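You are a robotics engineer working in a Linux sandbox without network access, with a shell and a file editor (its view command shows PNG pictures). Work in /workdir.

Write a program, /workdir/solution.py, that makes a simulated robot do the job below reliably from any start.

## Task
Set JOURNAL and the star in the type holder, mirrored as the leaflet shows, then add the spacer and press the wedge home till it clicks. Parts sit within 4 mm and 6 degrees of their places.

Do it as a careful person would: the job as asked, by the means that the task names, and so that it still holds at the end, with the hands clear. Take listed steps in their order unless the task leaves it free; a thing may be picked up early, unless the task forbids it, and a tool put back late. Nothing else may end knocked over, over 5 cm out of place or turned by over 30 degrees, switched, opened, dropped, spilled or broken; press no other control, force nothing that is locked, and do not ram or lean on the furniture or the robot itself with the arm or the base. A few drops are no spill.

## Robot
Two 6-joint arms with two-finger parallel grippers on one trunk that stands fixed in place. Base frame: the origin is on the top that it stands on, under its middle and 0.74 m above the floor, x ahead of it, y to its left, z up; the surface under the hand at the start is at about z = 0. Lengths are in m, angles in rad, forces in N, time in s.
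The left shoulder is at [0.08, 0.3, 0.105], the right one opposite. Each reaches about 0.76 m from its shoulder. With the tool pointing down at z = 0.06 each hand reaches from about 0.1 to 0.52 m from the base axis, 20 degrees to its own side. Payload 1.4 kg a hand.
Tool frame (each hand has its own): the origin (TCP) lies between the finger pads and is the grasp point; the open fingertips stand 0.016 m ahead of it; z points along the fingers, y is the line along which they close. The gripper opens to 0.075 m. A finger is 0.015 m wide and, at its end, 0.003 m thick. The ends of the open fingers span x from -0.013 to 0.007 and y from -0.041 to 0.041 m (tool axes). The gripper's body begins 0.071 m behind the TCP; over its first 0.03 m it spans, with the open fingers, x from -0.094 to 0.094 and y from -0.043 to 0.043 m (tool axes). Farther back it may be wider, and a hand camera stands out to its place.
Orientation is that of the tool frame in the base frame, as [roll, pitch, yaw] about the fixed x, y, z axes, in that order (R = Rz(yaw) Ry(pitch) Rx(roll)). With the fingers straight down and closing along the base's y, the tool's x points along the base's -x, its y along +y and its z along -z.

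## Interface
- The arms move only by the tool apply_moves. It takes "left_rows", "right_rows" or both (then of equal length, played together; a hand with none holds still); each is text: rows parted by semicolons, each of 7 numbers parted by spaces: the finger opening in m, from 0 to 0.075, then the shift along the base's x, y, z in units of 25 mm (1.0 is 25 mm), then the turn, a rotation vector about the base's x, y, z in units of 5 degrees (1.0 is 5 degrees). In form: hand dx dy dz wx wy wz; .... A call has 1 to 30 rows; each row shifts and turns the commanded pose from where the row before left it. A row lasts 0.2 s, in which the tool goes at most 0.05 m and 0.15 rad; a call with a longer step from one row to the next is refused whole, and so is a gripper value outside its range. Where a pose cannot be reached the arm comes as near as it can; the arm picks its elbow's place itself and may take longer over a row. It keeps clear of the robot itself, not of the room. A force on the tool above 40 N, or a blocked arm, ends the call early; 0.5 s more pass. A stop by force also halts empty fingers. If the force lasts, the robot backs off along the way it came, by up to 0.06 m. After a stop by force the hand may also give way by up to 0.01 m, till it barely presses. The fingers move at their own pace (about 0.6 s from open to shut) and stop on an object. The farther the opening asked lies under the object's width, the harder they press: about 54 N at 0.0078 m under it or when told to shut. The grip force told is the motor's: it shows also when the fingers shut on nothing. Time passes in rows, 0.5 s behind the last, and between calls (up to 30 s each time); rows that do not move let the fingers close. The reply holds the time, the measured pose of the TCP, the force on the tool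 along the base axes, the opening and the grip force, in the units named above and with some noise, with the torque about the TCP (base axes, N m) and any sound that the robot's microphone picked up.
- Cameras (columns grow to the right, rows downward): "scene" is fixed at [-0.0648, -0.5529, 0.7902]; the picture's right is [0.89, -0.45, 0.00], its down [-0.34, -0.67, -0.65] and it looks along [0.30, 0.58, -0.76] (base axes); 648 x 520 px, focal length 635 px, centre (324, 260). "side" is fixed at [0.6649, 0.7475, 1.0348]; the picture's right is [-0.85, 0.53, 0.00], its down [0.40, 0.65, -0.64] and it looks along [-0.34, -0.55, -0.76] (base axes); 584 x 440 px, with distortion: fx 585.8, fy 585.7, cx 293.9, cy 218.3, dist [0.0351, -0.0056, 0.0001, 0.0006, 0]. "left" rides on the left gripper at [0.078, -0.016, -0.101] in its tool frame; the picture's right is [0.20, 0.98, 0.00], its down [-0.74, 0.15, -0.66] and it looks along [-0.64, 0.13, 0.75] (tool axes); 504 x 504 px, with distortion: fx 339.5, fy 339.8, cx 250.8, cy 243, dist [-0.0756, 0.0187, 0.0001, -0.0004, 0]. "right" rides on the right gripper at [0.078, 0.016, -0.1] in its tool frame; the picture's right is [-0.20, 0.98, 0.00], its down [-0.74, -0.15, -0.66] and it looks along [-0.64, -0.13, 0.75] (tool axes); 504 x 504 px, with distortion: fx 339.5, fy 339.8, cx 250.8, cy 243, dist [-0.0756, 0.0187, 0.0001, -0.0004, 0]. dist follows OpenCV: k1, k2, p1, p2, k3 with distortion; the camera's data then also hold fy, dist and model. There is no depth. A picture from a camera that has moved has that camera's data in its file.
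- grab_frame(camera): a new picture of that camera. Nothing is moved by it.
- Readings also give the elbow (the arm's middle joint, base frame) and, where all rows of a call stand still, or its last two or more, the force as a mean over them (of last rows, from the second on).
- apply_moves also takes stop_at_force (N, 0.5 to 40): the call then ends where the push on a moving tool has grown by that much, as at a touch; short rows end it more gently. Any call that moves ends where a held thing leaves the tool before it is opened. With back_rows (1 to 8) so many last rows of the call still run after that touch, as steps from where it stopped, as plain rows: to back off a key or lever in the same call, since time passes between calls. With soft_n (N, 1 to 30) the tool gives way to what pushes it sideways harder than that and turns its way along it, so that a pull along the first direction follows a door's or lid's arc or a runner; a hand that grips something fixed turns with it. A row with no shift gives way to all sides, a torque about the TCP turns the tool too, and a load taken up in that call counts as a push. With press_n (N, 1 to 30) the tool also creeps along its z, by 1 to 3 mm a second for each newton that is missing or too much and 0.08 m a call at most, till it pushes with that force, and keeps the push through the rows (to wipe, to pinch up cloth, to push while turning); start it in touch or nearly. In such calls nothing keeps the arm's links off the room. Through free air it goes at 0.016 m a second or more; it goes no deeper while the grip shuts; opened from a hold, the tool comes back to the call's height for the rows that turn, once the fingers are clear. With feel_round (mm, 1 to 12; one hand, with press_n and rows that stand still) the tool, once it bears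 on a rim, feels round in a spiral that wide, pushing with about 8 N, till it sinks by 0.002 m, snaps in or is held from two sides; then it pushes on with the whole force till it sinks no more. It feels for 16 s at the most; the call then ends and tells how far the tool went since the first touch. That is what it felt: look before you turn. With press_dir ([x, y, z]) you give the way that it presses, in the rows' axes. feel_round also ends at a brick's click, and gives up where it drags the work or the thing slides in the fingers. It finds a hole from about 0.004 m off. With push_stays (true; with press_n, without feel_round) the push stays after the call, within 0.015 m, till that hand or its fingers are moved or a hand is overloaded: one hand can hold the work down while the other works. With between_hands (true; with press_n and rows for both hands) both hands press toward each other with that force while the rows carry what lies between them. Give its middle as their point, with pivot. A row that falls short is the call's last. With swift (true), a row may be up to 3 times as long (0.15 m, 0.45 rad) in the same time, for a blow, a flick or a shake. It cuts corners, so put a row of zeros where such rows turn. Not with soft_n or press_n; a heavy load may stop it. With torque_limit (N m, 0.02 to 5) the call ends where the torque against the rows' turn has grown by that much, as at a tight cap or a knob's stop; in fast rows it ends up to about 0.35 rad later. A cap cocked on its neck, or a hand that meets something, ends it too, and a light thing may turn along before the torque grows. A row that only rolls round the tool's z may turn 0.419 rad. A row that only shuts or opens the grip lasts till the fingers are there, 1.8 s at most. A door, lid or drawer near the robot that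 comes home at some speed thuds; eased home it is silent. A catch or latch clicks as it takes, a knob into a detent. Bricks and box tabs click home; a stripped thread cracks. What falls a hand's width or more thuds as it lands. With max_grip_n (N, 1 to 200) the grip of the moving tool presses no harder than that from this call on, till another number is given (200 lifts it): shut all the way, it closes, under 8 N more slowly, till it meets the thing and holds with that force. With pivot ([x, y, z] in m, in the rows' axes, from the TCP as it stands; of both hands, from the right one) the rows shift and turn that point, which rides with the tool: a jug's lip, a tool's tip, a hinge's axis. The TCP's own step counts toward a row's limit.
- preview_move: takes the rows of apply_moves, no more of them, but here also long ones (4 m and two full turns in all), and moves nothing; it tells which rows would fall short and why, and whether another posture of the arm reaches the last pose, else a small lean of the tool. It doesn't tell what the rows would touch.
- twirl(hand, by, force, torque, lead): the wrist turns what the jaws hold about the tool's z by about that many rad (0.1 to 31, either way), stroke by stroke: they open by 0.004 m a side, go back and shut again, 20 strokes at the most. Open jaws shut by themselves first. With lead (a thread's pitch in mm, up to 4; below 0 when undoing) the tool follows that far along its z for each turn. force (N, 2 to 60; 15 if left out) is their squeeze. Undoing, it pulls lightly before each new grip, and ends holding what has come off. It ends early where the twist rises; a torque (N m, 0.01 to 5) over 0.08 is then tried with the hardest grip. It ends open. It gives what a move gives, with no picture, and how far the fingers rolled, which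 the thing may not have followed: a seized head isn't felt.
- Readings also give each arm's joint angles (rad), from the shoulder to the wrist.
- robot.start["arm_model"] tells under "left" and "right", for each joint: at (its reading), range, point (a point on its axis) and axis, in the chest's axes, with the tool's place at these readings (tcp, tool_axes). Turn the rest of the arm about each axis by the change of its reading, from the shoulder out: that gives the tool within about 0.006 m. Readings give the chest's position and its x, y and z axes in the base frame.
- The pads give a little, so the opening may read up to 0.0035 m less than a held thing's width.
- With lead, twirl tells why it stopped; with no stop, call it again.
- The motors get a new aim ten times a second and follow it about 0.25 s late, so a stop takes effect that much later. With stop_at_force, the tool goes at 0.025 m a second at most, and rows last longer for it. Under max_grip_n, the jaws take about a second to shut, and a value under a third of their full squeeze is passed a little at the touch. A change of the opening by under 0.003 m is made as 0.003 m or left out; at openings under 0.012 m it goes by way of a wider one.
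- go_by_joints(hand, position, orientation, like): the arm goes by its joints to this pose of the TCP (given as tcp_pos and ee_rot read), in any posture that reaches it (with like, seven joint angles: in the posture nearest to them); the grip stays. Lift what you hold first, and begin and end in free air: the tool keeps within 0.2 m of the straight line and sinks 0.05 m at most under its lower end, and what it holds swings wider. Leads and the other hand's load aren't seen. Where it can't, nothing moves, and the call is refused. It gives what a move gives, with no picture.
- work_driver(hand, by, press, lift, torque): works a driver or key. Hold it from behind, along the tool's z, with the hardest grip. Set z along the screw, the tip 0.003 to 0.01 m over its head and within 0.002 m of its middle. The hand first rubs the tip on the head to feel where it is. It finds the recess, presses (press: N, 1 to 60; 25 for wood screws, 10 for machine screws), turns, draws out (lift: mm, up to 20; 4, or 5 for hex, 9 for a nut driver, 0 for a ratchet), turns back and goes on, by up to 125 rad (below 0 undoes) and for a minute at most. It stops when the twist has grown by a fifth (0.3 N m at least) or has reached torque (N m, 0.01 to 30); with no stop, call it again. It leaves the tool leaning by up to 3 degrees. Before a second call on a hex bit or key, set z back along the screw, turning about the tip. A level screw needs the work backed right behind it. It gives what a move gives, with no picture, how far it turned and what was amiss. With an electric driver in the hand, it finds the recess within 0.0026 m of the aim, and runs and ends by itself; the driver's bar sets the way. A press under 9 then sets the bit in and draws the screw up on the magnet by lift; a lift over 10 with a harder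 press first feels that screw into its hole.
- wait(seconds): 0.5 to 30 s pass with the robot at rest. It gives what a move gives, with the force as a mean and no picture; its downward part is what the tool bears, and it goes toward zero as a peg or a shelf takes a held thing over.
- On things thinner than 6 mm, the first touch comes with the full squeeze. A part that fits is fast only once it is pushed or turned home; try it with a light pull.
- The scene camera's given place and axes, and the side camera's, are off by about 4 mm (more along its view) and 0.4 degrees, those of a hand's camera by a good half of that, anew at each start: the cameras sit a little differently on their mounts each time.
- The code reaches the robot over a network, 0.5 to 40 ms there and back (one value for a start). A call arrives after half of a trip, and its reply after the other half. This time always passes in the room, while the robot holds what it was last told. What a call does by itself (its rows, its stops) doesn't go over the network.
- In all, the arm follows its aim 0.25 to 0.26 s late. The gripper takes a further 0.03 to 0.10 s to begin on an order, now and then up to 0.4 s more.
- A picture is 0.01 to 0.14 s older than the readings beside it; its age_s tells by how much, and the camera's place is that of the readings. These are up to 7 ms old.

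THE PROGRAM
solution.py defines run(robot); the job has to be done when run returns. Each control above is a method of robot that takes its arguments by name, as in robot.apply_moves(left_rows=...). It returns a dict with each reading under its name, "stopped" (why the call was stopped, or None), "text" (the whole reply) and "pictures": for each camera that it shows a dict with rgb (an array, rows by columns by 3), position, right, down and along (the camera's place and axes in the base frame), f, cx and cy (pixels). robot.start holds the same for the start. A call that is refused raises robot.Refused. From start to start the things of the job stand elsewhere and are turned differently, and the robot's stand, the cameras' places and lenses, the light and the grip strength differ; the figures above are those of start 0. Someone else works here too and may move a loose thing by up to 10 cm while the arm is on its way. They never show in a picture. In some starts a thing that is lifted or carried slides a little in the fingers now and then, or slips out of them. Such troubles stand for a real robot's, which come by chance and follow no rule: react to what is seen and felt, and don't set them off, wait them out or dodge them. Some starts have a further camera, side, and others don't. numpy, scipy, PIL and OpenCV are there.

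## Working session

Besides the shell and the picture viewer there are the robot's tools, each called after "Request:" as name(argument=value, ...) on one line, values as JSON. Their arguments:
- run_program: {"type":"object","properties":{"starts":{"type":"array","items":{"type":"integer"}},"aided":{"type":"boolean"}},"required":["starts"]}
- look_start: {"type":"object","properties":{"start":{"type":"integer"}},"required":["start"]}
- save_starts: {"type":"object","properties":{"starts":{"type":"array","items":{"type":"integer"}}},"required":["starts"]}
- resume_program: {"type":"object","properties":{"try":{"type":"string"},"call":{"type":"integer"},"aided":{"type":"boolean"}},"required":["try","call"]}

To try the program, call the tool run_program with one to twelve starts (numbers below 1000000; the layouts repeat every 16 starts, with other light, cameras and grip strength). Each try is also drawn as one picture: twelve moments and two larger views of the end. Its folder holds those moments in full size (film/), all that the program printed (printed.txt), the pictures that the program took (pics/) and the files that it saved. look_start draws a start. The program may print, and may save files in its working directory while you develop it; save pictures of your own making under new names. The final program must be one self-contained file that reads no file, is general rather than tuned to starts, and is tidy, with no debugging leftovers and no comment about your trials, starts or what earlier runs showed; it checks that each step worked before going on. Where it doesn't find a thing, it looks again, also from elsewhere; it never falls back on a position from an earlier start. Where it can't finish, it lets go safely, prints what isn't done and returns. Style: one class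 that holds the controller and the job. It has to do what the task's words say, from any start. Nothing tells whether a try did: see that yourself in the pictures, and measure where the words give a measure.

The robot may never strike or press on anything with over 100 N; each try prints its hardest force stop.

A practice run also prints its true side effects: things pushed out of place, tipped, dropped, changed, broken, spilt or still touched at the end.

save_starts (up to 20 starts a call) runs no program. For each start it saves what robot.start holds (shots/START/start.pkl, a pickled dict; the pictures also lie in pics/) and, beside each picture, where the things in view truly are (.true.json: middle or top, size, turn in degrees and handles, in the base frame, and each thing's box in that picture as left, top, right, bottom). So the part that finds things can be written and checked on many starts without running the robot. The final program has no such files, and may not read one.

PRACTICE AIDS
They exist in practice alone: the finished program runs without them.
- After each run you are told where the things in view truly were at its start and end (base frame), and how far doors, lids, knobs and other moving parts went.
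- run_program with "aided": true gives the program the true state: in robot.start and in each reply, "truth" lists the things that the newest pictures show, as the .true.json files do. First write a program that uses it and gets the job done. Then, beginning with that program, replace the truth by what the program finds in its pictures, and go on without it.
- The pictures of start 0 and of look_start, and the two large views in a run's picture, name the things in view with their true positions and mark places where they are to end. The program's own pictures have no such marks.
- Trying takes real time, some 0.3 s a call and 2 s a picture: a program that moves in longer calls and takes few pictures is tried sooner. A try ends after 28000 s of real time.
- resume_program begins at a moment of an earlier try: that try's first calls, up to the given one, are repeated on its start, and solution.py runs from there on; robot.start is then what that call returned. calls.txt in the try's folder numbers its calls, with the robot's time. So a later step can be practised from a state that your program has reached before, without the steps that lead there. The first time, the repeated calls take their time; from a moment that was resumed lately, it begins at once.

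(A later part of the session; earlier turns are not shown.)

```bash
cd /workdir && cat src/b_find.py src/c_arm.py
```

```text
def render(view, solids, margin=0.0):
    """For each pixel, the distance to the nearest of these placed solids and a number for the face seen there."""
    height, width = view.image.shape[:2]
    rays = np.float32(ray(view.picture, np.dstack(np.mgrid[0.5:height:2, 0.5:width:2][::-1]))).transpose(2, 0, 1)
    distance, face = np.full(rays.shape[1:], 9, "f4"), np.zeros(rays.shape[1:], "f4")
    for number, (place, faces) in enumerate(solids, 1):
        eye = inverse(place) @ view.camera
        rate = np.tensordot(np.float32(faces[:, :3] @ eye[:3, :3]), rays, 1) + 1e-12
        crossing = np.float32(margin - faces[:, :3] @ eye[:3, 3] - faces[:, 3])[:, None, None] / rate
        entry = np.where(rate < 0, crossing, 0)
        hit = entry.max(0) < np.minimum(np.where(rate > 0, crossing, 9).min(0), distance)
        distance[hit], face[hit] = entry[:, hit].max(0), 100 * number + entry[:, hit].argmax(0)
    return [cv2.resize(layer, (width, height), interpolation=cv2.INTER_NEAREST) for layer in (distance, face)]


def find_blobs(view, colour, known):
    """Patches of a part's colour and size outside the known ones, each with the spot where the part would stand."""
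    found, free = [], view.free * ~known
    mask = cv2.morphologyEx(np.uint8(view.colours[colour] * free), cv2.MORPH_CLOSE, np.ones((5, 5), np.uint8))
    mask = cv2.morphologyEx(mask, cv2.MORPH_OPEN, np.ones((3, 3), np.uint8))
    for outline in cv2.findContours(mask, cv2.RETR_EXTERNAL, cv2.CHAIN_APPROX_NONE)[0]:
        if len(outline) < 12:
            continue
        patch = cv2.drawContours(np.zeros_like(mask), [outline], 0, 1, cv2.FILLED)
        sight = ray(view.picture, np.argwhere(patch).mean(0)[::-1])
        direction = view.camera[:3, :3] @ sight
        distance = (view.camera[2, 3] - 16 * MM) / max(-direction[2], 1e-3)
        area = patch.sum() * sight[2] ** 3 * (distance / view.picture["f"] / MM) ** 2
        rim = cv2.dilate(patch, np.ones((11, 11), np.uint8)) > cv2.dilate(patch, np.ones((5, 5), np.uint8))
        ground = view.colours["mat"] + view.colours["grey"] * (colour != "grey")
        if direction[2] < -0.3 and 130 < area < LARGEST_BLOB[colour] and ground[rim].sum() > 0.5 * free[rim].sum():
            found.append(SimpleNamespace(colour=colour, spot=view.camera[:3, 3] + distance * direction,
                                         clear=view.free[rim].mean() > 0.9 and distance < 0.33))
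    return found


def face_matches(view, place, names, play):
    """For each letter: how like its face the picture is within this play of a pose, its name and its best pose."""
    radius = int((11.5 * MM + play) / GLYPH_PIXEL)
    steps = np.arange(-radius, radius + 1) * GLYPH_PIXEL
    grid = np.stack(np.meshgrid(steps, steps, [SIZES["J"][2] * MM / 2]), -1)[:, :, 0]
    patch = sample(view.image, project(view.picture, carry(inverse(view.camera) @ place, grid)))
    brightness, matches = np.sqrt(patch[..., 0] + patch[..., 1]), []
    for name in names:
        face = glyph_picture(name)
        _, likeness, _, corner = cv2.minMaxLoc(cv2.matchTemplate(brightness, face, cv2.TM_CCOEFF_NORMED))
        middle = corner + (np.array(face.shape[::-1]) - 1) / 2 - radius
        matches.append((likeness, name, place @ shift(*middle * GLYPH_PIXEL)))
    return matches


def read_face(view, spot, names):
    """The likeness, name and pose of the letters that may stand upright near the spot, likeliest first."""
    middle = (*spot[:2], SIZES["J"][2] * MM / 2)
    rings = zip(*[face_matches(view, pose(turn(2, heading), middle), names, 11 * MM)
                  for heading in np.arange(0, 360, 6) * DEG])
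    peaks = [ring[i] for ring in rings for i in range(-1, len(ring) - 1)
             if ring[i - 1][0] < ring[i][0] >= ring[i + 1][0]]
    return sorted(peaks, key=lambda match: -match[0])


def face_vote(view, name, place):
    """How much the picture speaks for the letter's face being at this pose, or against it if below zero."""
    sight = view.camera[:3, 3] - place[:3, 3]
    facing = place[:3, 2] @ sight / length(sight)
    if name not in GLYPHS or facing < 0.25:
        return 0.0
    return min(1.0, 4 * (facing - 0.25)) * (face_matches(view, place, [name], 2 * MM)[0][0] - 0.55)


def sight_spread(place, across, along, tilt, swivel, up):
    """The covariance of a pose in the camera's frame, from its spread across and along the line of sight
    and from that of its tilt and of its turn about up."""
    sight, up = place[:3, :3].T @ place[:3, 3], place[:3, :3].T @ up
    covariance = np.diag([across] * 3 + [tilt] * 3) ** 2
    covariance[:3, :3] += np.outer(sight, sight) * along ** 2
    covariance[3:, 3:] += np.outer(up, up) * swivel ** 2
    return covariance


def clues(view, colour, alike, parts, holder):
    """Layers that tell of an unknown thing of this colour: where its colour or another is, where there are
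    edges that the known solids don't explain, and how far away these solids are."""
    distance, face = render(view, parts + holder)
    others = np.max([view.colours[other] for other in ("mat", *LARGEST_BLOB) if other != colour], 0)
    area = view.colours[colour] * (render(view, alike, 1.5 * MM)[1] == 0) - others * (1 - view.colours[colour])
    logs = np.log(cv2.GaussianBlur(view.image, (0, 0), 1) + 0.2 * view.image.mean())
    slope = np.sqrt(np.mean(np.square(np.gradient(logs, axis=(0, 1))), (0, 3)))
    explained = cv2.morphologyEx(face, cv2.MORPH_GRADIENT, np.ones((5, 5), np.uint8)) > 0
    explained |= (face > 0) & (face < 100 * (len(parts) + 1))
    edges = slope ** 2 / (slope ** 2 + max(0.015, 3 * np.median(slope)) ** 2) - 0.2
    return np.dstack([cv2.GaussianBlur(area, (0, 0), 3.5), cv2.GaussianBlur(edges * view.free * ~explained, (0, 0), 1),
                      distance])


def clue_scores(views, name, places):
    """How well the part's block agrees with the views' clues at each of these poses."""
    half, normals = np.array(SIZES[name]) / 2, np.r_[np.eye(3), -np.eye(3)]
    lattice = np.array([point for point in itertools.product(np.linspace(-1, 1, 5), repeat=3) if 1 in np.abs(point)])
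    on_face = lattice @ normals.T == 1
    areas = on_face * np.tile(half.prod() / half, 2) / 2.0 ** (1 + on_face.sum(1, keepdims=True))
    total = np.zeros(len(places))
    for view in views:
        seen = inverse(view.camera) @ places
        points = np.float32(carry(seen, lattice * half * MM))
        area, edges, distance = np.moveaxis(sample(view.clues, project(view.picture, points)), -1, 0)
        facing = (-np.einsum("ni,nij->nj", seen[:, :3, 3], seen[:, :3, :3]) @ normals.T).clip(0)
        facing /= length(seen[:, :3, 3:].swapaxes(1, 2))
        mirroring = (name == "spacer") & (places[:, 2, :3] @ normals.T < 0.6)
        outline = ((facing > 0.1) @ on_face.T) * (on_face.sum(1) > 1)
        total += ((area * ((facing * ~mirroring) @ areas.T) + 12 * edges * outline)
                  * (length(points) < distance + 2 * MM)).sum(1)
    return total / len(views)


def likely_poses(views, name, spot, radius, heights, random):
    """The poses near the spot that agree best with the clues: level on the table, and any way on those heights."""
    half, found = np.array(SIZES[name]) / 2 * MM, []
    for supports, freedom in (([0], [1, 1, 0, 0, 0, 1]), (heights, np.ones(6))):
        rotations = turn(2, random.uniform(0, np.pi / 2, 30000)) @ random.choice(restings(), 30000)
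        lift = random.choice(supports, len(rotations)) + np.abs(rotations[:, 2]) @ half
        places = pose(rotations, np.c_[spot[:2] + random.uniform(-radius, radius, (len(lift), 2)), lift])
        votes = sum(sample(cv2.GaussianBlur(view.clues[..., :2].sum(-1), (0, 0), 9),
                           project(view.picture, carry(inverse(view.camera), places[:, :3, 3]))) for view in views)
        places = places[np.argsort(-votes)[:3000]]
        scores = clue_scores(views, name, places)
        for count, size in zip(np.geomspace(150, 8, 12).astype(int), np.geomspace(1, 0.15, 12)):
            steps = random.normal(0, size * spread(3, 3, 3, 16, 16, 16), (count, 14, 6)) * freedom
            steps[:, 0] = 0
            broods = nudged(places[np.argsort(-scores)[:count], None], steps)
            broods[..., :2, 3] = broods[..., :2, 3].clip(spot[:2] - radius, spot[:2] + radius)
            broods[..., 2, 3] = np.maximum(broods[..., 2, 3], np.abs(broods[..., 2, :3]) @ half)
            scores = clue_scores(views, name, broods.reshape(-1, 4, 4)).reshape(count, -1)
            places, scores = broods[np.arange(count), scores.argmax(1)], scores.max(1)
        found.append((scores.max(), places[scores.argmax()]))
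    return found


# -------------------------------------------------------------------------------------------- arms

def read_tool(reply, hand):
    return pose(Rotation.from_euler("xyz", reply[f"{hand}_ee_rot"]).as_matrix(), reply[f"{hand}_tcp_pos"])


def arm_geometry(start, hand):
    """An arm's sizes: it swings about z, three joints pitch it, one tilts the hand and one rolls it."""
    model, moving = start["arm_model"][hand], [0, 1, 3, 4, 5, 6]
    chest = UP * start["chest position"][2]
    joints, points = np.array(model["at"])[moving], np.array(model["point"])[moving] + chest
    arm = SimpleNamespace(limits=np.array(model["range"])[moving].T, sign=np.sign(model["axis"][0][2]),
                          base=points[0] * [1, 1, 0], offset=np.zeros(3))
    flat = (points - arm.base) @ turn(2, arm.sign * joints[0]) * [1, 0, 1]
    links = np.diff(flat[1:5], axis=0)
    arm.shoulder = flat[1]
    arm.lengths = np.r_[length(links[:2]), links[2] @ turn(1, joints[1:4].sum()) @ UP]
    arm.bend = joints[1] + joints[2] - np.arctan2(links[1, 0], links[1, 2])
    arm.offset = carry(inverse(forward(arm, joints)), model["tcp"] + chest)
    return arm


def skeleton(arm, joints):
    """The shoulder, the elbow and the two wrist joints."""
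    pitches = np.cumsum(joints[..., 1:4], -1) - [0, arm.bend, 0]
    links = np.stack([np.sin(pitches), 0 * pitches, np.cos(pitches)], -1) * arm.lengths[:, None]
    flat = arm.shoulder + np.tri(4, 3, -1) @ links
    return flat @ turn(2, -arm.sign * joints[..., 0]) + arm.base


def forward(arm, joints):
    rotation = (turn(2, arm.sign * joints[..., 0]) @ turn(1, joints[..., 1:4].sum(-1))
                @ turn(0, arm.sign * (joints[..., 4] - np.pi / 2)) @ turn(2, arm.sign * joints[..., 5]))
    return pose(rotation, skeleton(arm, joints)[..., 3, :] + rotation @ arm.offset)


def solve(arm, tool):
    """The joints for poses of the tool, whatever their limits; NaN where the arm is too short."""
    wrist = tool[..., :3, 3] - tool[..., :3, :3] @ arm.offset - arm.base
    swing = np.arctan2(wrist[..., 1], wrist[..., 0])
    rotation = turn(2, -swing) @ tool[..., :3, :3]
    pitch = np.arctan2(rotation[..., 0, 2], rotation[..., 2, 2]) % (2 * np.pi)
    tilt, roll = -np.arcsin(rotation[..., 1, 2].clip(-1, 1)), np.arctan2(rotation[..., 1, 0], rotation[..., 1, 1])
    upper, fore, last = arm.lengths
    out = length(wrist[..., :2]) - arm.shoulder[0] - last * np.sin(pitch)
    up = wrist[..., 2] - arm.shoulder[2] - last * np.cos(pitch)
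    cosine = (out ** 2 + up ** 2 - upper ** 2 - fore ** 2) / (2 * upper * fore)
    elbow = np.arccos(np.where(np.abs(cosine) < 1, cosine, np.nan))
    shoulder = np.arctan2(out, up) - np.arctan2(fore * np.sin(elbow), upper + fore * cosine)
    return np.stack([arm.sign * swing, shoulder, elbow + arm.bend, pitch - shoulder - elbow - arm.bend,
                     np.pi / 2 + arm.sign * tilt, arm.sign * roll], -1)


def leeway(arm, joints):
    """The angle left to the nearest joint limit, to a straight elbow or to a wrist above the base."""
    limits = np.minimum(joints - arm.limits[0], arm.limits[1] - joints).min(-1)
    wrist = length((skeleton(arm, joints)[..., 3, :] - arm.base)[..., :2])
    return np.nan_to_num(np.min([limits, (joints[..., 2] - arm.bend - 0.2) / 2, (wrist - 0.08) * 4], 0), nan=-1)


def give(arm, joints, errors):
    """How far the joints truly stand from their readings."""
    pitches = np.cumsum(joints[..., 1:4], -1) - [0, arm.bend, 0]
    tilt, roll = arm.sign * (joints[..., 4] - np.pi / 2), arm.sign * joints[..., 5]
    tilted = turn(1, pitches[..., 2]) @ turn(0, tilt)
    lever = tilted @ turn(2, roll) @ [0.08, 0, 0.55]
    torque = np.cross(lever, -UP)
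    pitching = np.cumsum((np.sin(pitches) * [7.5, 4.7, 0.8])[..., ::-1], -1)[..., ::-1] + lever[..., :1]
    wrist = arm.sign * np.einsum("...i,...ij->...j", torque, tilted[..., ::2])
    weight = np.concatenate([0 * lever[..., :1], pitching, wrist], -1)
    return errors[..., OFFSET] + errors[..., SAG] * weight + errors[..., BACKLASH] * arm.slack + errors[..., DRIFT]


def on_base(arm, errors):
    return shift(*arm.base) @ twist(errors[..., BASE]) @ shift(*-arm.base)


def true_tool(arm, joints, errors):
    return on_base(arm, errors) @ forward(arm, joints + give(arm, joints, errors))


def link_balls(arm, joints):
    """Balls (x, y, z, radius, berth) along the upper arm, the forearm and the wrist."""
    places = np.r_[0:2:0.2, 2, 2.5, 3]
    shares = np.stack([np.interp(places, range(4), one) for one in np.eye(4)], 1)
    middles = shares @ skeleton(arm, joints)
    sizes = [(0.055 if abs(place - 1) < 0.3 else 0.04, 0.01) for place in places]
    return np.concatenate([middles, np.broadcast_to(sizes, middles.shape[:-1] + (2,))], -1)


def joint_path(arm, *stops):
    """A dense path through joint poses that keeps the tool's height from sagging or bulging between them."""
    legs = []
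    for start, end in zip(stops, stops[1:]):
        plain = np.linspace(start, end, int(np.abs(end - start).max() / 0.04) + 2)
        tools = forward(arm, plain)
        tools[:, 2, 3] = np.linspace(tools[0, 2, 3], tools[-1, 2, 3], len(tools))
        level = solve(arm, tools)
        legs.append(level if leeway(arm, level).min() > min(0, leeway(arm, plain).min() - 0.01) else plain)
    return np.concatenate(legs)


def timed(arm, path, stride):
    """One joint pose for each row along the path, easing in and out, and one more row to come to rest."""
    tools = forward(arm, path)
    steps = difference(tools[1:], tools[:-1])
    effort = np.max([length(steps[:, :3]) / stride, length(steps[:, 3:]) / min(0.12, 5 * stride),
                     np.abs(np.diff(path, axis=0)).max(1) / 0.16], 0)
    done = np.r_[0, np.cumsum(effort + 1e-9)]
    pace = np.r_[0.5, np.ones(int(done[-1])), 0.5, 0]
    return np.stack([np.interp(np.cumsum(pace) / pace.sum() * done[-1], done, joint) for joint in path.T], 1)


def row_text(opening, tool, before):
    step = difference(tool, before) / spread(25, 25, 25, 5, 5, 5)
    return " ".join(f"{value:.5f}" for value in (opening, *step))
```

```bash
cd /workdir && sed -n 1,520p src/d_class.py
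```

```text
# --------------------------------------------------------------------------------------------- job

class Typesetter:
    """Controls both arms and does the job. A step that goes wrong raises RuntimeError and is tried anew."""

    def __init__(self, robot):
        self.robot, self.reply = robot, robot.start
        self.random = np.random.default_rng(0)
        self.models = {name: part_model(name) for name in SIZES} | {"holder": holder_model()}
        self.arms = {hand: arm_geometry(robot.start, hand) for hand in HANDS}
        self.cameras = [camera for camera in robot.start["pictures"] if camera not in HANDS]
        self.things, self.leaflet, self.hints, self.viewpoints = {}, None, [], []
        self.holder_lost, self.clicked, self.seated, self.unchecked, self.last_seen = True, False, set(), [], {}
        self.mat, self.table_edges, self.walls = np.zeros(GROUND.shape[:2], np.uint8), None, None
        sizes = [ARM_ERRORS.shape[1]] * len(HANDS) + [6] * len(self.models)
        ends = np.cumsum(sizes)
        self.slots = {name: np.arange(end - size, end) for name, size, end in zip([*HANDS, *self.models], sizes, ends)}
        self.state, self.covariance = np.zeros(ends[-1]), np.zeros((ends[-1], ends[-1]))
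        for hand, arm in self.arms.items():
            tool, slot = read_tool(robot.start, hand), self.slots[hand]
            self.state[slot], self.covariance[slot, slot] = ARM_ERRORS[0], ARM_ERRORS[1] ** 2
            arm.mount = inverse(tool) @ camera_of(robot.start["pictures"][hand])
            arm.joints, arm.slack, arm.opening, arm.parked = solve(arm, tool), np.zeros(6), WIDE_OPEN, None
            arm.barred = np.full((1, 6), 9.0)
            self.restart(hand)

    # ---- what is known

    def locate(self, name, state=None):
        """The pose of the table, of a hand's tool or of a thing, for the filter's state or several others."""
        state = self.state if state is None else state
        if name == "table":
            return np.eye(4)
        if name in HANDS:
            return true_tool(self.arms[name], self.arms[name].joints, state[..., self.slots[name]])
        thing = self.things[name]
        return self.locate(thing.parent, state) @ nudged(thing.anchor, state[..., self.slots[name]])

    def relative(self, name, parent):
        return inverse(self.locate(parent)) @ self.locate(name)

    def camera(self, hand, state):
        return self.locate(hand, state) @ self.arms[hand].mount @ twist(state[..., self.slots[hand][MOUNT]])

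    def on(self, *parents):
        return [name for name in SIZES if name in self.things and self.things[name].parent in parents]

    def missing(self, colour):
        return [name for name in SIZES if COLOURS[name] == colour and name not in self.things]

    def solids(self, names):
        return [(self.locate(name), faces) for name in names for faces in self.models[name].solids]

    def put(self, name, parent, anchor, deviations):
        """Starts anew on a thing that rests at this pose in its parent's frame."""
        slot = self.slots[name]
        self.things[name] = SimpleNamespace(parent=parent, anchor=anchor)
        self.state[slot] = self.covariance[slot] = self.covariance[:, slot] = 0
        self.loosen(name, deviations)

    def loosen(self, name, deviations):
        self.covariance[self.slots[name], self.slots[name]] += deviations ** 2

    def put_on_table(self, name, place, doubt):
        place = squared(place, 2)
        place[2, 3] = np.abs(place[2, :3]) @ self.models[name].half
        self.put(name, "table", place, spread(doubt, doubt, 0.1, 0.2, 0.2, doubt))

    def expect(self, hand, name):
        """The pose of a thing in the hand's camera, and how it changes with the filter's state."""
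        states = self.state + 1e-6 * np.eye(len(self.state) + 1, len(self.state), -1)
        poses = inverse(self.camera(hand, states)) @ self.locate(name, states)
        return poses[0], untwist(inverse(poses[0]) @ poses[1:]).T / 1e-6

    def fuse(self, view, name, fit, limit=np.inf):
        """Takes in a fitted pose; the odder it is, the less it counts, and beyond the limit not at all."""
        floor = (0.15 * MM, 0.012, 0.8 * DEG) if name in SIZES else (0.15 * MM, 0.003, 0.15 * DEG)
        noise, before = fit.covariance + sight_spread(fit.pose, *floor, 0, UP), self.state
        for _ in range(2):
            expected, jacobian = self.expect(view.hand, name)
            surprise = untwist(inverse(expected) @ fit.measured) + jacobian @ (self.state - before)
            own = jacobian @ self.covariance @ jacobian.T
            oddness = surprise @ np.linalg.solve(own + noise, surprise)
            if oddness > limit:
                self.state = before
                return oddness
            total = own + noise * max(1, oddness / 15)
            gain = np.linalg.solve(total, jacobian @ self.covariance).T
            self.state = before + gain @ surprise
        self.covariance -= gain @ total @ gain.T
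        self.covariance = (self.covariance + self.covariance.T) / 2
        return oddness

    def note_tool(self, hand, tool):
        """Takes in a new reading of the tool's pose; what was learnt of the posture fades with the way gone."""
        arm, drift = self.arms[hand], self.slots[hand][DRIFT]
        joints = solve(arm, tool)
        if np.isnan(joints).any():
            joints = np.delete(self.reply[f"{hand}_joint angles"], 2)
        kept = np.exp(-length(joints - arm.joints) / 0.6)
        arm.slack, arm.joints = np.clip(arm.slack + (joints - arm.joints) / (0.12 * DEG), -1, 1), joints
        self.state[drift] *= kept
        self.covariance[drift] *= kept
        self.covariance[:, drift] *= kept
        self.covariance[drift, drift] += (1 - kept ** 2) * ARM_ERRORS[1, DRIFT] ** 2

    # ---- room to move

    def reach(self, hand, tools, margin=0.04):
        """The joints that bring the true tool to these poses; NaN where they come too near a limit."""
        arm, errors = self.arms[hand], self.state[self.slots[hand]]
        true = solve(arm, inverse(on_base(arm, errors)) @ tools)
        joints = true - give(arm, true - errors[OFFSET], errors)
        allowed = (leeway(arm, joints) > margin) & (KDTree(arm.barred).query(np.nan_to_num(joints))[0] > 0.15)
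        return np.where(allowed[..., None], joints, np.nan)

    def balls(self, hand, joints, opening, load=()):
        """Balls for the arm's links and then for the hand and its load, at each of these joint poses."""
        arm, errors = self.arms[hand], self.state[self.slots[hand]]
        own = np.array([*hand_balls(opening, np.sign(arm.mount[1, 3])), *[(*point, 0, 0) for point in load]])
        middles = carry(true_tool(arm, joints, errors), own[:, :3])
        sizes = np.broadcast_to(own[:, 3:], middles.shape[:-1] + (2,))
        return link_balls(arm, joints + give(arm, joints, errors)), np.concatenate([middles, sizes], -1)

    def robot_balls(self, hand, resting=True):
        """Balls for the foot, both bases and each arm but the one named, parked or as it stands."""
        balls = [FOOT] + [[(*arm.base[:2], z, 0.047) for z in (0.03, 0.07, 0.11)] for arm in self.arms.values()]
        for other, arm in self.arms.items():
            if other != hand:
                joints = arm.parked if resting and arm.parked is not None else arm.joints
                balls += [some[:, :4] for some in self.balls(other, joints, WIDE_OPEN)]
        return np.concatenate(balls)

    def leaflet_boxes(self):
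        if self.leaflet is None:
            return []
        half = np.array([LEAFLET_SIZE[0], 0.01, LEAFLET_SIZE[1]]) / 2
        return [(self.leaflet @ pose(turn(0, -LEAFLET_LEAN)) @ shift(0, half[1], half[2]), half),
                (self.leaflet @ shift(0, 0.14, 0.08), np.array([half[0], 0.06, 0.08]))]

    def holder_boxes(self):
        if "holder" not in self.things:
            return []
        return [(self.locate("holder") @ shift(*middle), half) for middle, half in np.array(HOLDER_BLOCKS) * MM]

    def plate_boxes(self):
        return [(shift(*arm.base), np.array([0.036, 0.1, 0.02])) for arm in self.arms.values()]

    def low_boxes(self, without=None):
        """The poses and half sizes of what stands on the table."""
        parts = [(self.locate(name), self.models[name].half) for name in self.on("table", "holder") if name != without]
        return self.plate_boxes() + parts + self.holder_boxes()

    def on_table(self, points, margin):
        return (points[..., :2] @ self.table_edges[:, :2].T + self.table_edges[:, 2]).max(-1) < -margin

    def to_walls(self, balls):
        """The room that balls have left to where a wall may stand, a little beyond the table."""
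        return 40 * MM - ((balls[..., :2] @ self.walls[:, :2].T + self.walls[:, 2]).max(-1) + balls[..., 3]).max(-1)

    def clearance(self, hand, joints, opening, without=None, load=(), floor=0.0):
        """The room left at each of these joint poses: to what lies on the table, and to all that is large."""
        links, own = self.balls(hand, joints, opening, load)
        gaps = (own[..., 2] - own[..., 3]).min(1) - floor
        for frame, half in self.low_boxes(without):
            near = box_distance(own[:, ::-4, :3], frame, half).min(1) < 0.07
            gaps[near] = np.minimum(gaps[near], (box_distance(own[near, :, :3], frame, half) - own[0, :, 3]).min(1))
        moving, fixed = np.concatenate([links[:, 4:], own], 1), self.robot_balls(hand)
        fixed = fixed[fixed[:, 3] > 0]
        to_fixed = (cdist(moving[..., :3].reshape(-1, 3), fixed[:, :3]) - fixed[:, 3]).min(1).reshape(len(joints), -1)
        to_upper_arm = (length(own[:, :, None, :3] - links[:, None, :5, :3]) - links[:, None, :5, 3]).min(2)
        wide = [to_fixed - moving[..., 3:].sum(-1) + 6 * MM, to_upper_arm - own[..., 3:].sum(-1) + 6 * MM,
                length(moving[..., :2]) - POLE[0, 3] - moving[..., 3] - 2 * MM, self.to_walls(moving)[:, None]]
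        wide += [box_distance(moving[..., :3], *box) - moving[..., 3] - 5 * MM for box in self.leaflet_boxes()]
        return np.array([gaps, np.hstack(wide).min(1)])

    # ---- motion

    def restart(self, hand):
        arm = self.arms[hand]
        arm.aim, arm.command, arm.lead, arm.bias = arm.joints, forward(arm, arm.joints), np.zeros(6), np.zeros(6)

    def send(self, hand, path, opening=None):
        """Plays one row for each joint pose and leads each joint by its friction."""
        arm = self.arms[hand]
        arm.opening = arm.opening if opening is None else opening
        for first in range(0, len(path), 30):
            rows, aim, lead, command = [], arm.aim, arm.lead, arm.command
            for joints in path[first:first + 30]:
                aim, lead, before = joints, np.clip(lead + 2 * (joints - aim), -FRICTION, FRICTION), command
                command = forward(arm, aim + lead + arm.bias)
                rows.append(row_text(arm.opening, command, before))
            self.reply = self.robot.apply_moves(**{f"{hand}_rows": ";".join(rows)})
            arm.aim, arm.lead, arm.command = aim, lead, command
            self.note_tool(hand, read_tool(self.reply, hand))
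            stopped = self.reply["stopped"]
            if re.search("snap|click", str(self.reply.get("heard"))) and "spacer" in self.seated:
                self.clicked = True
            if stopped or "out of reach" in self.reply["text"]:
                stopped = stopped or "a pose was out of reach"
                self.restart(hand)
            self.check_hold(hand)
            if stopped:
                arm.barred = np.r_[arm.barred, path[-1:]]
                raise RuntimeError(f"the {hand} arm stopped: {stopped}")

    def check_hold(self, hand):
        for name in self.on(hand):
            if self.reply[f"{hand}_grip_width"] < self.arms[hand].opening + 2 * MM:
                self.lose(name)
                raise RuntimeError("it slipped out")

    def lose(self, name):
        self.last_seen[name], self.hints = self.locate(name)[:3, 3], []
        del self.things[name]
        self.seated.discard(name)
        near = self.beside_holder(self.last_seen[name]) < 0.1
        self.unchecked = [other for other in self.on("holder") if near or other in self.unchecked]

    def rest(self, hand):
        """Accepts where the arm has come to rest in free air, so that the next move starts from there."""
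        arm = self.arms[hand]
        offset = arm.aim + arm.lead + arm.bias - arm.joints
        arm.lead = np.clip(offset - arm.bias, -FRICTION, FRICTION)
        arm.aim, arm.bias = arm.joints, offset - arm.lead

    def glide(self, hand, joints, stride=0.012):
        """A short move with no regard to what is in the way."""
        arm = self.arms[hand]
        if np.isnan(joints).any():
            raise RuntimeError(f"the {hand} arm can't reach the pose")
        self.send(hand, timed(arm, joint_path(arm, arm.aim, joints), stride))
        if self.reply[f"{hand}_force"][2] > 13:
            arm.barred = np.r_[arm.barred, [joints]]
            raise RuntimeError(f"the {hand} hand came down on something")
        self.rest(hand)

    def settle(self, hand, tool, tolerance, tries=3):
        """Glides to a pose in free air and trims it till the fingertips are within the tolerance."""
        for _ in range(tries):
            self.glide(hand, self.reach(hand, tool, 0.0))
            if self.miss(hand, tool) < tolerance:
                break

    def miss(self, hand, tool):
        error = difference(tool @ shift(*FINGERTIP), self.locate(hand) @ shift(*FINGERTIP))
        return length(error * [1, 1, 0.5, 0.025, 0.025, 0.025])

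    def travel(self, hand, goal, opening=None, onward=()):
        """Parks the other arm and goes to the joint pose."""
        for other, arm in self.arms.items():
            if other != hand and arm.parked is not None and np.abs(arm.aim - arm.parked).max() > 0.1:
                self.follow(other, arm.parked, WIDE_OPEN)
        self.follow(hand, goal, opening, onward)

    def follow(self, hand, goal, opening, onward=()):
        path = timed(self.arms[hand], self.route(hand, goal, opening, onward), 0.028 if self.on(hand) else 0.04)
        self.send(hand, path, None if self.on(hand) else opening)
        self.rest(hand)

    def raised(self, hand, tools, height):
        """Poses this high above the given ones; close to the arm's base they also lie farther out."""
        radial = (tools[..., :3, 3] - self.arms[hand].base) * [1, 1, 0]
        radius, height = length(radial)[..., None], np.asarray(height)[..., None]
        slant = np.clip((0.15 - radius) / 0.04, 0, 1.3) * np.clip(height - 20 * MM, 0, 30 * MM)
        return pose(position=height * UP + slant * radial / radius) @ tools

    def above(self, hand, tool, height):
        """The joints for a pose this high above the given one, or somewhat less where a limit is in the way."""
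        joints = self.reach(hand, self.raised(hand, tool, np.linspace(1, 0.5, 6) * height), 0.0)
        return joints[np.isnan(joints[:, 0]).argmin()]

    def hover(self, hand, tool, opening=None):
        """Travels to above the pose, if the arm can come down from there with some play."""
        around = pose(position=np.array([(1, 0, 0), (0, 1, 0), (-1, 0, 0), (0, -1, 0)]) * 5 * MM) @ tool
        onward = [joints for joints in self.reach(hand, around, 0.02) if not np.isnan(joints).any()]
        self.travel(hand, self.above(hand, tool, HOVER), opening, onward)

    def route(self, hand, goal, opening, onward):
        """The shortest free way found to the joint pose, from which the arm can also go on through further ones."""
        arm, start = self.arms[hand], self.arms[hand].aim
        if np.isnan(goal).any():
            raise RuntimeError(f"the {hand} arm can't reach the pose")
        load = [point for name in self.on(hand)
                for point in carry(self.relative(name, hand), corners(self.models[name].half))]
        width = self.reply[f"{hand}_grip_width"] if load else max(arm.opening, opening or 0)

        def room(path):
            return self.clearance(hand, path, width, load=load, floor=30 * MM).min(1)

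        detours = [[]]
        for _ in range(150):
            shares = np.sort(self.random.uniform(-0.1, 1.1, self.random.integers(1, 3)).clip(0, 1))
            stops = start + shares[:, None] * (goal - start)
            inward = np.r_[0, 1, 1, 1, 1, 0] * (self.folded(hand, 0) - stops)
            stops += self.random.uniform(0, 1) * (inward + self.random.normal(0, 0.2, 6))
            detours += [list(stops)] * int(leeway(arm, stops).min() > 0.04)
        detours.sort(key=lambda stops: length(np.diff([start, *stops, goal], axis=0)).sum())
        at_ends, refusals = room(np.array([start, goal])) - 2 * MM, 0
        for wanted, stops in itertools.product(([12 * MM, 25 * MM], [8 * MM, 8 * MM]), detours):
            path = joint_path(arm, start, *stops, goal)
            if (leeway(arm, path).min() > min(0.02, leeway(arm, np.array([start, goal])).min() - 0.01)
                    and np.all(room(path) >= np.minimum(wanted, at_ends))):
                samples = [*path[np.linspace(1, len(path) - 1, min(len(path) - 1, 26)).astype(int)], *onward]
                _, short = self.preview(hand, samples, width)
                if not short:
                    return path
                refusals += 1
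                if short[0] >= len(samples) - len(onward) or len(samples) - len(onward) in short or refusals > 8:
                    break
        arm.barred = np.r_[arm.barred, [goal]]
        raise RuntimeError(f"the {hand} arm finds no free way")

    def preview(self, hand, path, opening):
        """What the robot itself says against rows along the path, and the numbers of those that fall short."""
        tools = [self.arms[hand].command, *forward(self.arms[hand], np.array(path))]
        rows = ";".join(row_text(opening, tool, before) for before, tool in zip(tools, tools[1:]))
        text = self.robot.preview_move(**{f"{hand}_rows": rows})["text"]
        short = re.search(r"fall short: row ([\d, ]+)", text)
        return text, [int(number) for number in short.group(1).split(",")] if short else []

    def meets_body(self, hand, tool):
        """Whether the robot's own body is in the way of this pose or of the one above it; if so, bars it."""
        arm = self.arms[hand]
        for joints in self.reach(hand, self.raised(hand, tool, [0, HOVER]), 0.0):
            if np.isnan(joints).any():
                return True
            text, _ = self.preview(hand, [joints], 0.045)
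            if "robot's body" in text and "no clear posture" in text:
                arm.barred = np.r_[arm.barred, [joints]]
                return True
        return False

    def folded(self, hand, swing):
        """Joints that draw the hand in above the table, swung outward by this angle."""
        arm = self.arms[hand]
        heading = swing * np.sign(arm.base[1])
        return solve(arm, pose(pointing(heading, 15 * DEG), arm.base + turn(2, heading) @ [0.2, 0, 0.16]))

    def rise(self, hand, height=HOVER):
        arm, tool = self.arms[hand], self.locate(hand)
        stops = [self.above(hand, tool, share * height) for share in (0.4, 1)]
        if np.isnan(stops).any():
            raise RuntimeError(f"the {hand} arm can't rise")
        self.send(hand, timed(arm, joint_path(arm, arm.aim, *stops), 0.012))
        self.rest(hand)

    def lower(self, hand, tool):
        self.glide(hand, self.reach(hand, tool, 0.0), 0.004)

    def set_fingers(self, hand, opening):
        self.send(hand, [self.arms[hand].aim] * 2, opening)

    # ---- seeing

    def snap(self, camera):
        """A new picture with its camera's true pose, its colours and masks that leave the robot out."""
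        picture = self.robot.grab_frame(camera=camera)["pictures"][camera]
        view = SimpleNamespace(picture=picture, image=np.float32(picture["rgb"]), camera=camera_of(picture),
                               hand=camera, solids=[])
        gripper, view.depth = np.zeros(view.image.shape[:2], np.uint8), np.full(view.image.shape[:2], 9, "f4")
        if camera in HANDS:
            view.camera = self.camera(camera, self.state)
            tool = inverse(view.camera) @ self.locate(camera)
            for hull in hand_hulls(self.reply[f"{camera}_grip_width"]):
                view.solids.append((tool, faces_of(hull)))
                cv2.fillConvexPoly(gripper, cv2.convexHull(np.int32(project(picture, carry(tool, hull)))), 1)
        balls = np.r_[POLE, self.robot_balls(camera, resting=False)]
        middles = carry(inverse(view.camera), balls[:, :3])
        for middle, radius in sorted(zip(middles, balls[:, 3]), key=lambda ball: -ball[0][2]):
            if middle[2] > 0.06 and length(middle[:2]) < 1.4 * middle[2]:
                size = (radius + (0 if camera in HANDS else 0.008)) * picture["f"] / middle[2]
                cv2.circle(view.depth, np.int32(project(picture, middle)), int(size), middle[2], cv2.FILLED)
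        view.depth[:4] = view.depth[-4:] = view.depth[:, :4] = view.depth[:, -4:] = 0
        free = (view.depth > 8) & (cv2.dilate(gripper, np.ones((9, 9), np.uint8)) == 0)
        view.free, view.colours = np.float32(free), colour_classes(picture["rgb"], free)
        self.map_table(view)
        return view

    def map_table(self, view):
        """Adds what is seen of the table to its outline. A wall may stand at each edge but the robot's own."""
        near = length(GROUND - view.camera[:3, 3]) < (1.4 if view.hand in HANDS else 2.2) * view.camera[2, 3]
        pixels = project(view.picture, carry(inverse(view.camera), GROUND))
        self.mat |= near & (sample(cv2.erode(view.colours["mat"], np.ones((5, 5), np.uint8)), pixels) > 0.9)
        outlines = cv2.findContours(cv2.morphologyEx(self.mat, cv2.MORPH_OPEN, np.ones((3, 3), np.uint8)),
                                    cv2.RETR_EXTERNAL, cv2.CHAIN_APPROX_SIMPLE)[0]
        points = [GROUND[line[:, 0, 1], line[:, 0, 0], :2] for line in outlines if cv2.contourArea(line) > 100]
        points += [corners(0.06, arm.base)[:, :2] for arm in self.arms.values()] + [corners(0.06)[:, :2]]
        self.table_edges = ConvexHull(np.concatenate(points)).equations
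        own_side = self.table_edges[self.table_edges[:, 2].argmax(), :2]
        self.walls = self.table_edges[self.table_edges[:, :2] @ own_side < 0.6]

    def fit(self, view, name, guess, covariance):
        """Fits a thing's edges near the guess, with all else that is known as what may hide them."""
        model, solids = self.models[name], list(view.solids)
        for other in self.things:
            frame = inverse(self.camera(view.hand, self.state)) @ self.locate(other)
            if other != name and length(frame[:3, 3] - guess[:3, 3]) < 0.2:
                solids += [(frame, faces) for faces in self.models[other].solids]
        solids += [(None, faces) for faces in model.solids]
        if name == "holder":
            model = with_handle(model, inverse(guess)[:3, 3])
        return fit_edges(view, model, guess, covariance, solids)

    def track(self, view, name, moved=np.zeros(6)):
        """Refines a known thing that may have moved so much; False if it isn't there, None if it is out of sight."""
        slot, covariance = self.slots[name], self.covariance.copy()
        covariance[slot, slot] += moved ** 2
        guess, jacobian = self.expect(view.hand, name)
        doubt = 2 * jacobian @ covariance @ jacobian.T + np.diag(spread(0.3, 0.3, 0.3, 0.3, 0.3, 0.3) ** 2)
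        fit = self.fit(view, name, guess, doubt)
        if fit is None or fit.share < (0.12 if name == "holder" else 0.35):
            return None
        if fit.score < LEAST_MATCH[name]:
            return False
        self.covariance = covariance
        self.fuse(view, name, fit)
        view.camera = self.camera(view.hand, self.state)
        return True

    def calibrate_camera(self, hand):
        """Finds from the fingers' outlines how the camera sits on the hand."""
        for opening in (0.046, WIDE_OPEN):
            self.set_fingers(hand, opening)
            view = self.snap(hand)
            guess, jacobian = self.expect(hand, hand)
            doubt = 2 * jacobian @ self.covariance @ jacobian.T + np.diag(spread(0.3, 0.3, 0.3, 0.1, 0.1, 0.1) ** 2)
            fit = fit_edges(view, finger_model(self.reply[f"{hand}_grip_width"]), guess, doubt, tries=16)
            if fit is not None and fit.score > 0.5:
                self.fuse(view, hand, fit)

    def look_at(self, point, distance, hands=HANDS):
        """Takes a picture of the point from a nearby pose, if it can from one that it hasn't used for it."""
        heading, lean, stretch = (grid.ravel() for grid in np.meshgrid(
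            np.arange(0, 360, 15) * DEG, np.arange(-45, 41, 12) * DEG, [1, 1.2, 1.5, 1.9]))
        used = np.array([eye for aim, eye in self.viewpoints if length(aim - point) < 0.04]).reshape(-1, 3)
        choices = []
        for hand in hands:
            arm, rotations = self.arms[hand], pointing(heading, lean)
            eyes = point - rotations @ (arm.mount[:3, :3] @ [0, -0.29, 0.96]) * (distance * stretch)[:, None]
            joints = self.reach(hand, pose(rotations, eyes - rotations @ arm.mount[:3, 3]), 0.08)
            usable = np.flatnonzero(~np.isnan(joints[:, 0]))
            if len(usable):
                usable = usable[self.clearance(hand, joints[usable], WIDE_OPEN, floor=30 * MM).min(0) > 25 * MM]
            costs = (0.5 * length(joints - arm.aim) + 3 * lean ** 2 + 5 * (stretch - 1)
                     + 4 * np.exp(-(cdist(eyes, used) / 0.14) ** 2).sum(1))
            choices += [(costs[i], hand, joints[i], eyes[i]) for i in usable]
        for _, hand, joints, eye in sorted(choices, key=lambda choice: choice[0])[:12:3]:
            with contextlib.suppress(RuntimeError):
                self.travel(hand, joints, WIDE_OPEN)
                self.viewpoints.append((point, eye))
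                return self.snap(hand)
        return None

    def outward(self, hand):
        """How far the folded arm can swing outward and keep off the walls."""
        swings = np.arange(70, -30, -10) * DEG
        room = self.to_walls(np.concatenate(self.balls(hand, np.array([self.folded(hand, swing) for swing in swings]),
                                                       WIDE_OPEN), 1))
        return swings[np.minimum(room, 30 * MM).argmax()]

    def overviews(self):
        """Pictures of the fixed cameras with the arms drawn in and swung two ways."""
        views = []
        for inward in (60 * DEG, 0):
            for hand, arm in self.arms.items():
                arm.parked = None
                self.follow(hand, self.folded(hand, max(self.outward(hand) - inward, -35 * DEG)), WIDE_OPEN)
            views += [self.snap(camera) for camera in self.cameras]
        for arm in self.arms.values():
            arm.parked = arm.aim
        return views

    def strays(self, view):
        """Blobs on the table that no known thing explains."""
        found = []
        for colour in LARGEST_BLOB:
            boxes = self.leaflet_boxes() + self.holder_boxes()[-1:] + self.plate_boxes() * (colour == "grey")
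            alike = [name for name in self.things if COLOURS.get(name, "grey") == colour]
            solids = self.solids(alike) + [(frame, faces_of(corners(half))) for frame, half in boxes]
            found += find_blobs(view, colour, render(view, solids, (5 if view.hand in HANDS else 9) * MM)[1] > 0)
        return [blob for blob in found if self.on_table(blob.spot, -0.03)]

    def identify(self, view, spot):
        """Tells which loose letter stands upright at the spot, and takes it into the filter."""
        names = [name for name in GLYPHS if name not in self.on("holder", *HANDS)]
        matches, fits = read_face(view, spot, names), []
        for likeness, name, place in matches[:10]:
            if likeness > max(0.78, matches[0][0] - 0.07):
                guess = inverse(view.camera) @ place
                fit = self.fit(view, name, guess, sight_spread(guess, MM, 0.03, 2 * DEG, 3 * DEG, view.camera[2, :3]))
                if fit is not None and fit.score > 0.55:
                    fits.append((fit.score + 0.5 * likeness, name, place, fit))
        if not fits:
            return None
        _, name, place, fit = max(fits, key=lambda entry: entry[0])
        if name in self.on("table"):
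            # If it hasn't moved, this tells how the arms' readings differ.
            known, twins = self.things[name], twins_of(name)
            known.anchor = known.anchor @ twins[length(difference(place, known.anchor @ twins)[:, 3:]).argmin()]
            self.fuse(view, name, fit, 16)
            place = self.camera(view.hand, self.state) @ fit.pose
        self.put_on_table(name, place, 15)
        self.fuse(view, name, fit)
        view.camera = self.camera(view.hand, self.state)
        return name

    def take_in(self, view):
        """Identifies the upright letters among the strays in a hand's picture, and notes the others."""
        for blob in self.strays(view):
            upright = blob.colour == "brass" and blob.clear and self.beside_holder(blob.spot) > 10 * MM
            if not (upright and self.identify(view, blob.spot)):
                self.hints.append(blob)

    def beside_holder(self, point):
        return min(box_distance(point * [1, 1, 0], *box) for box in self.holder_boxes())

    def explanations(self, views, name, spot):
```

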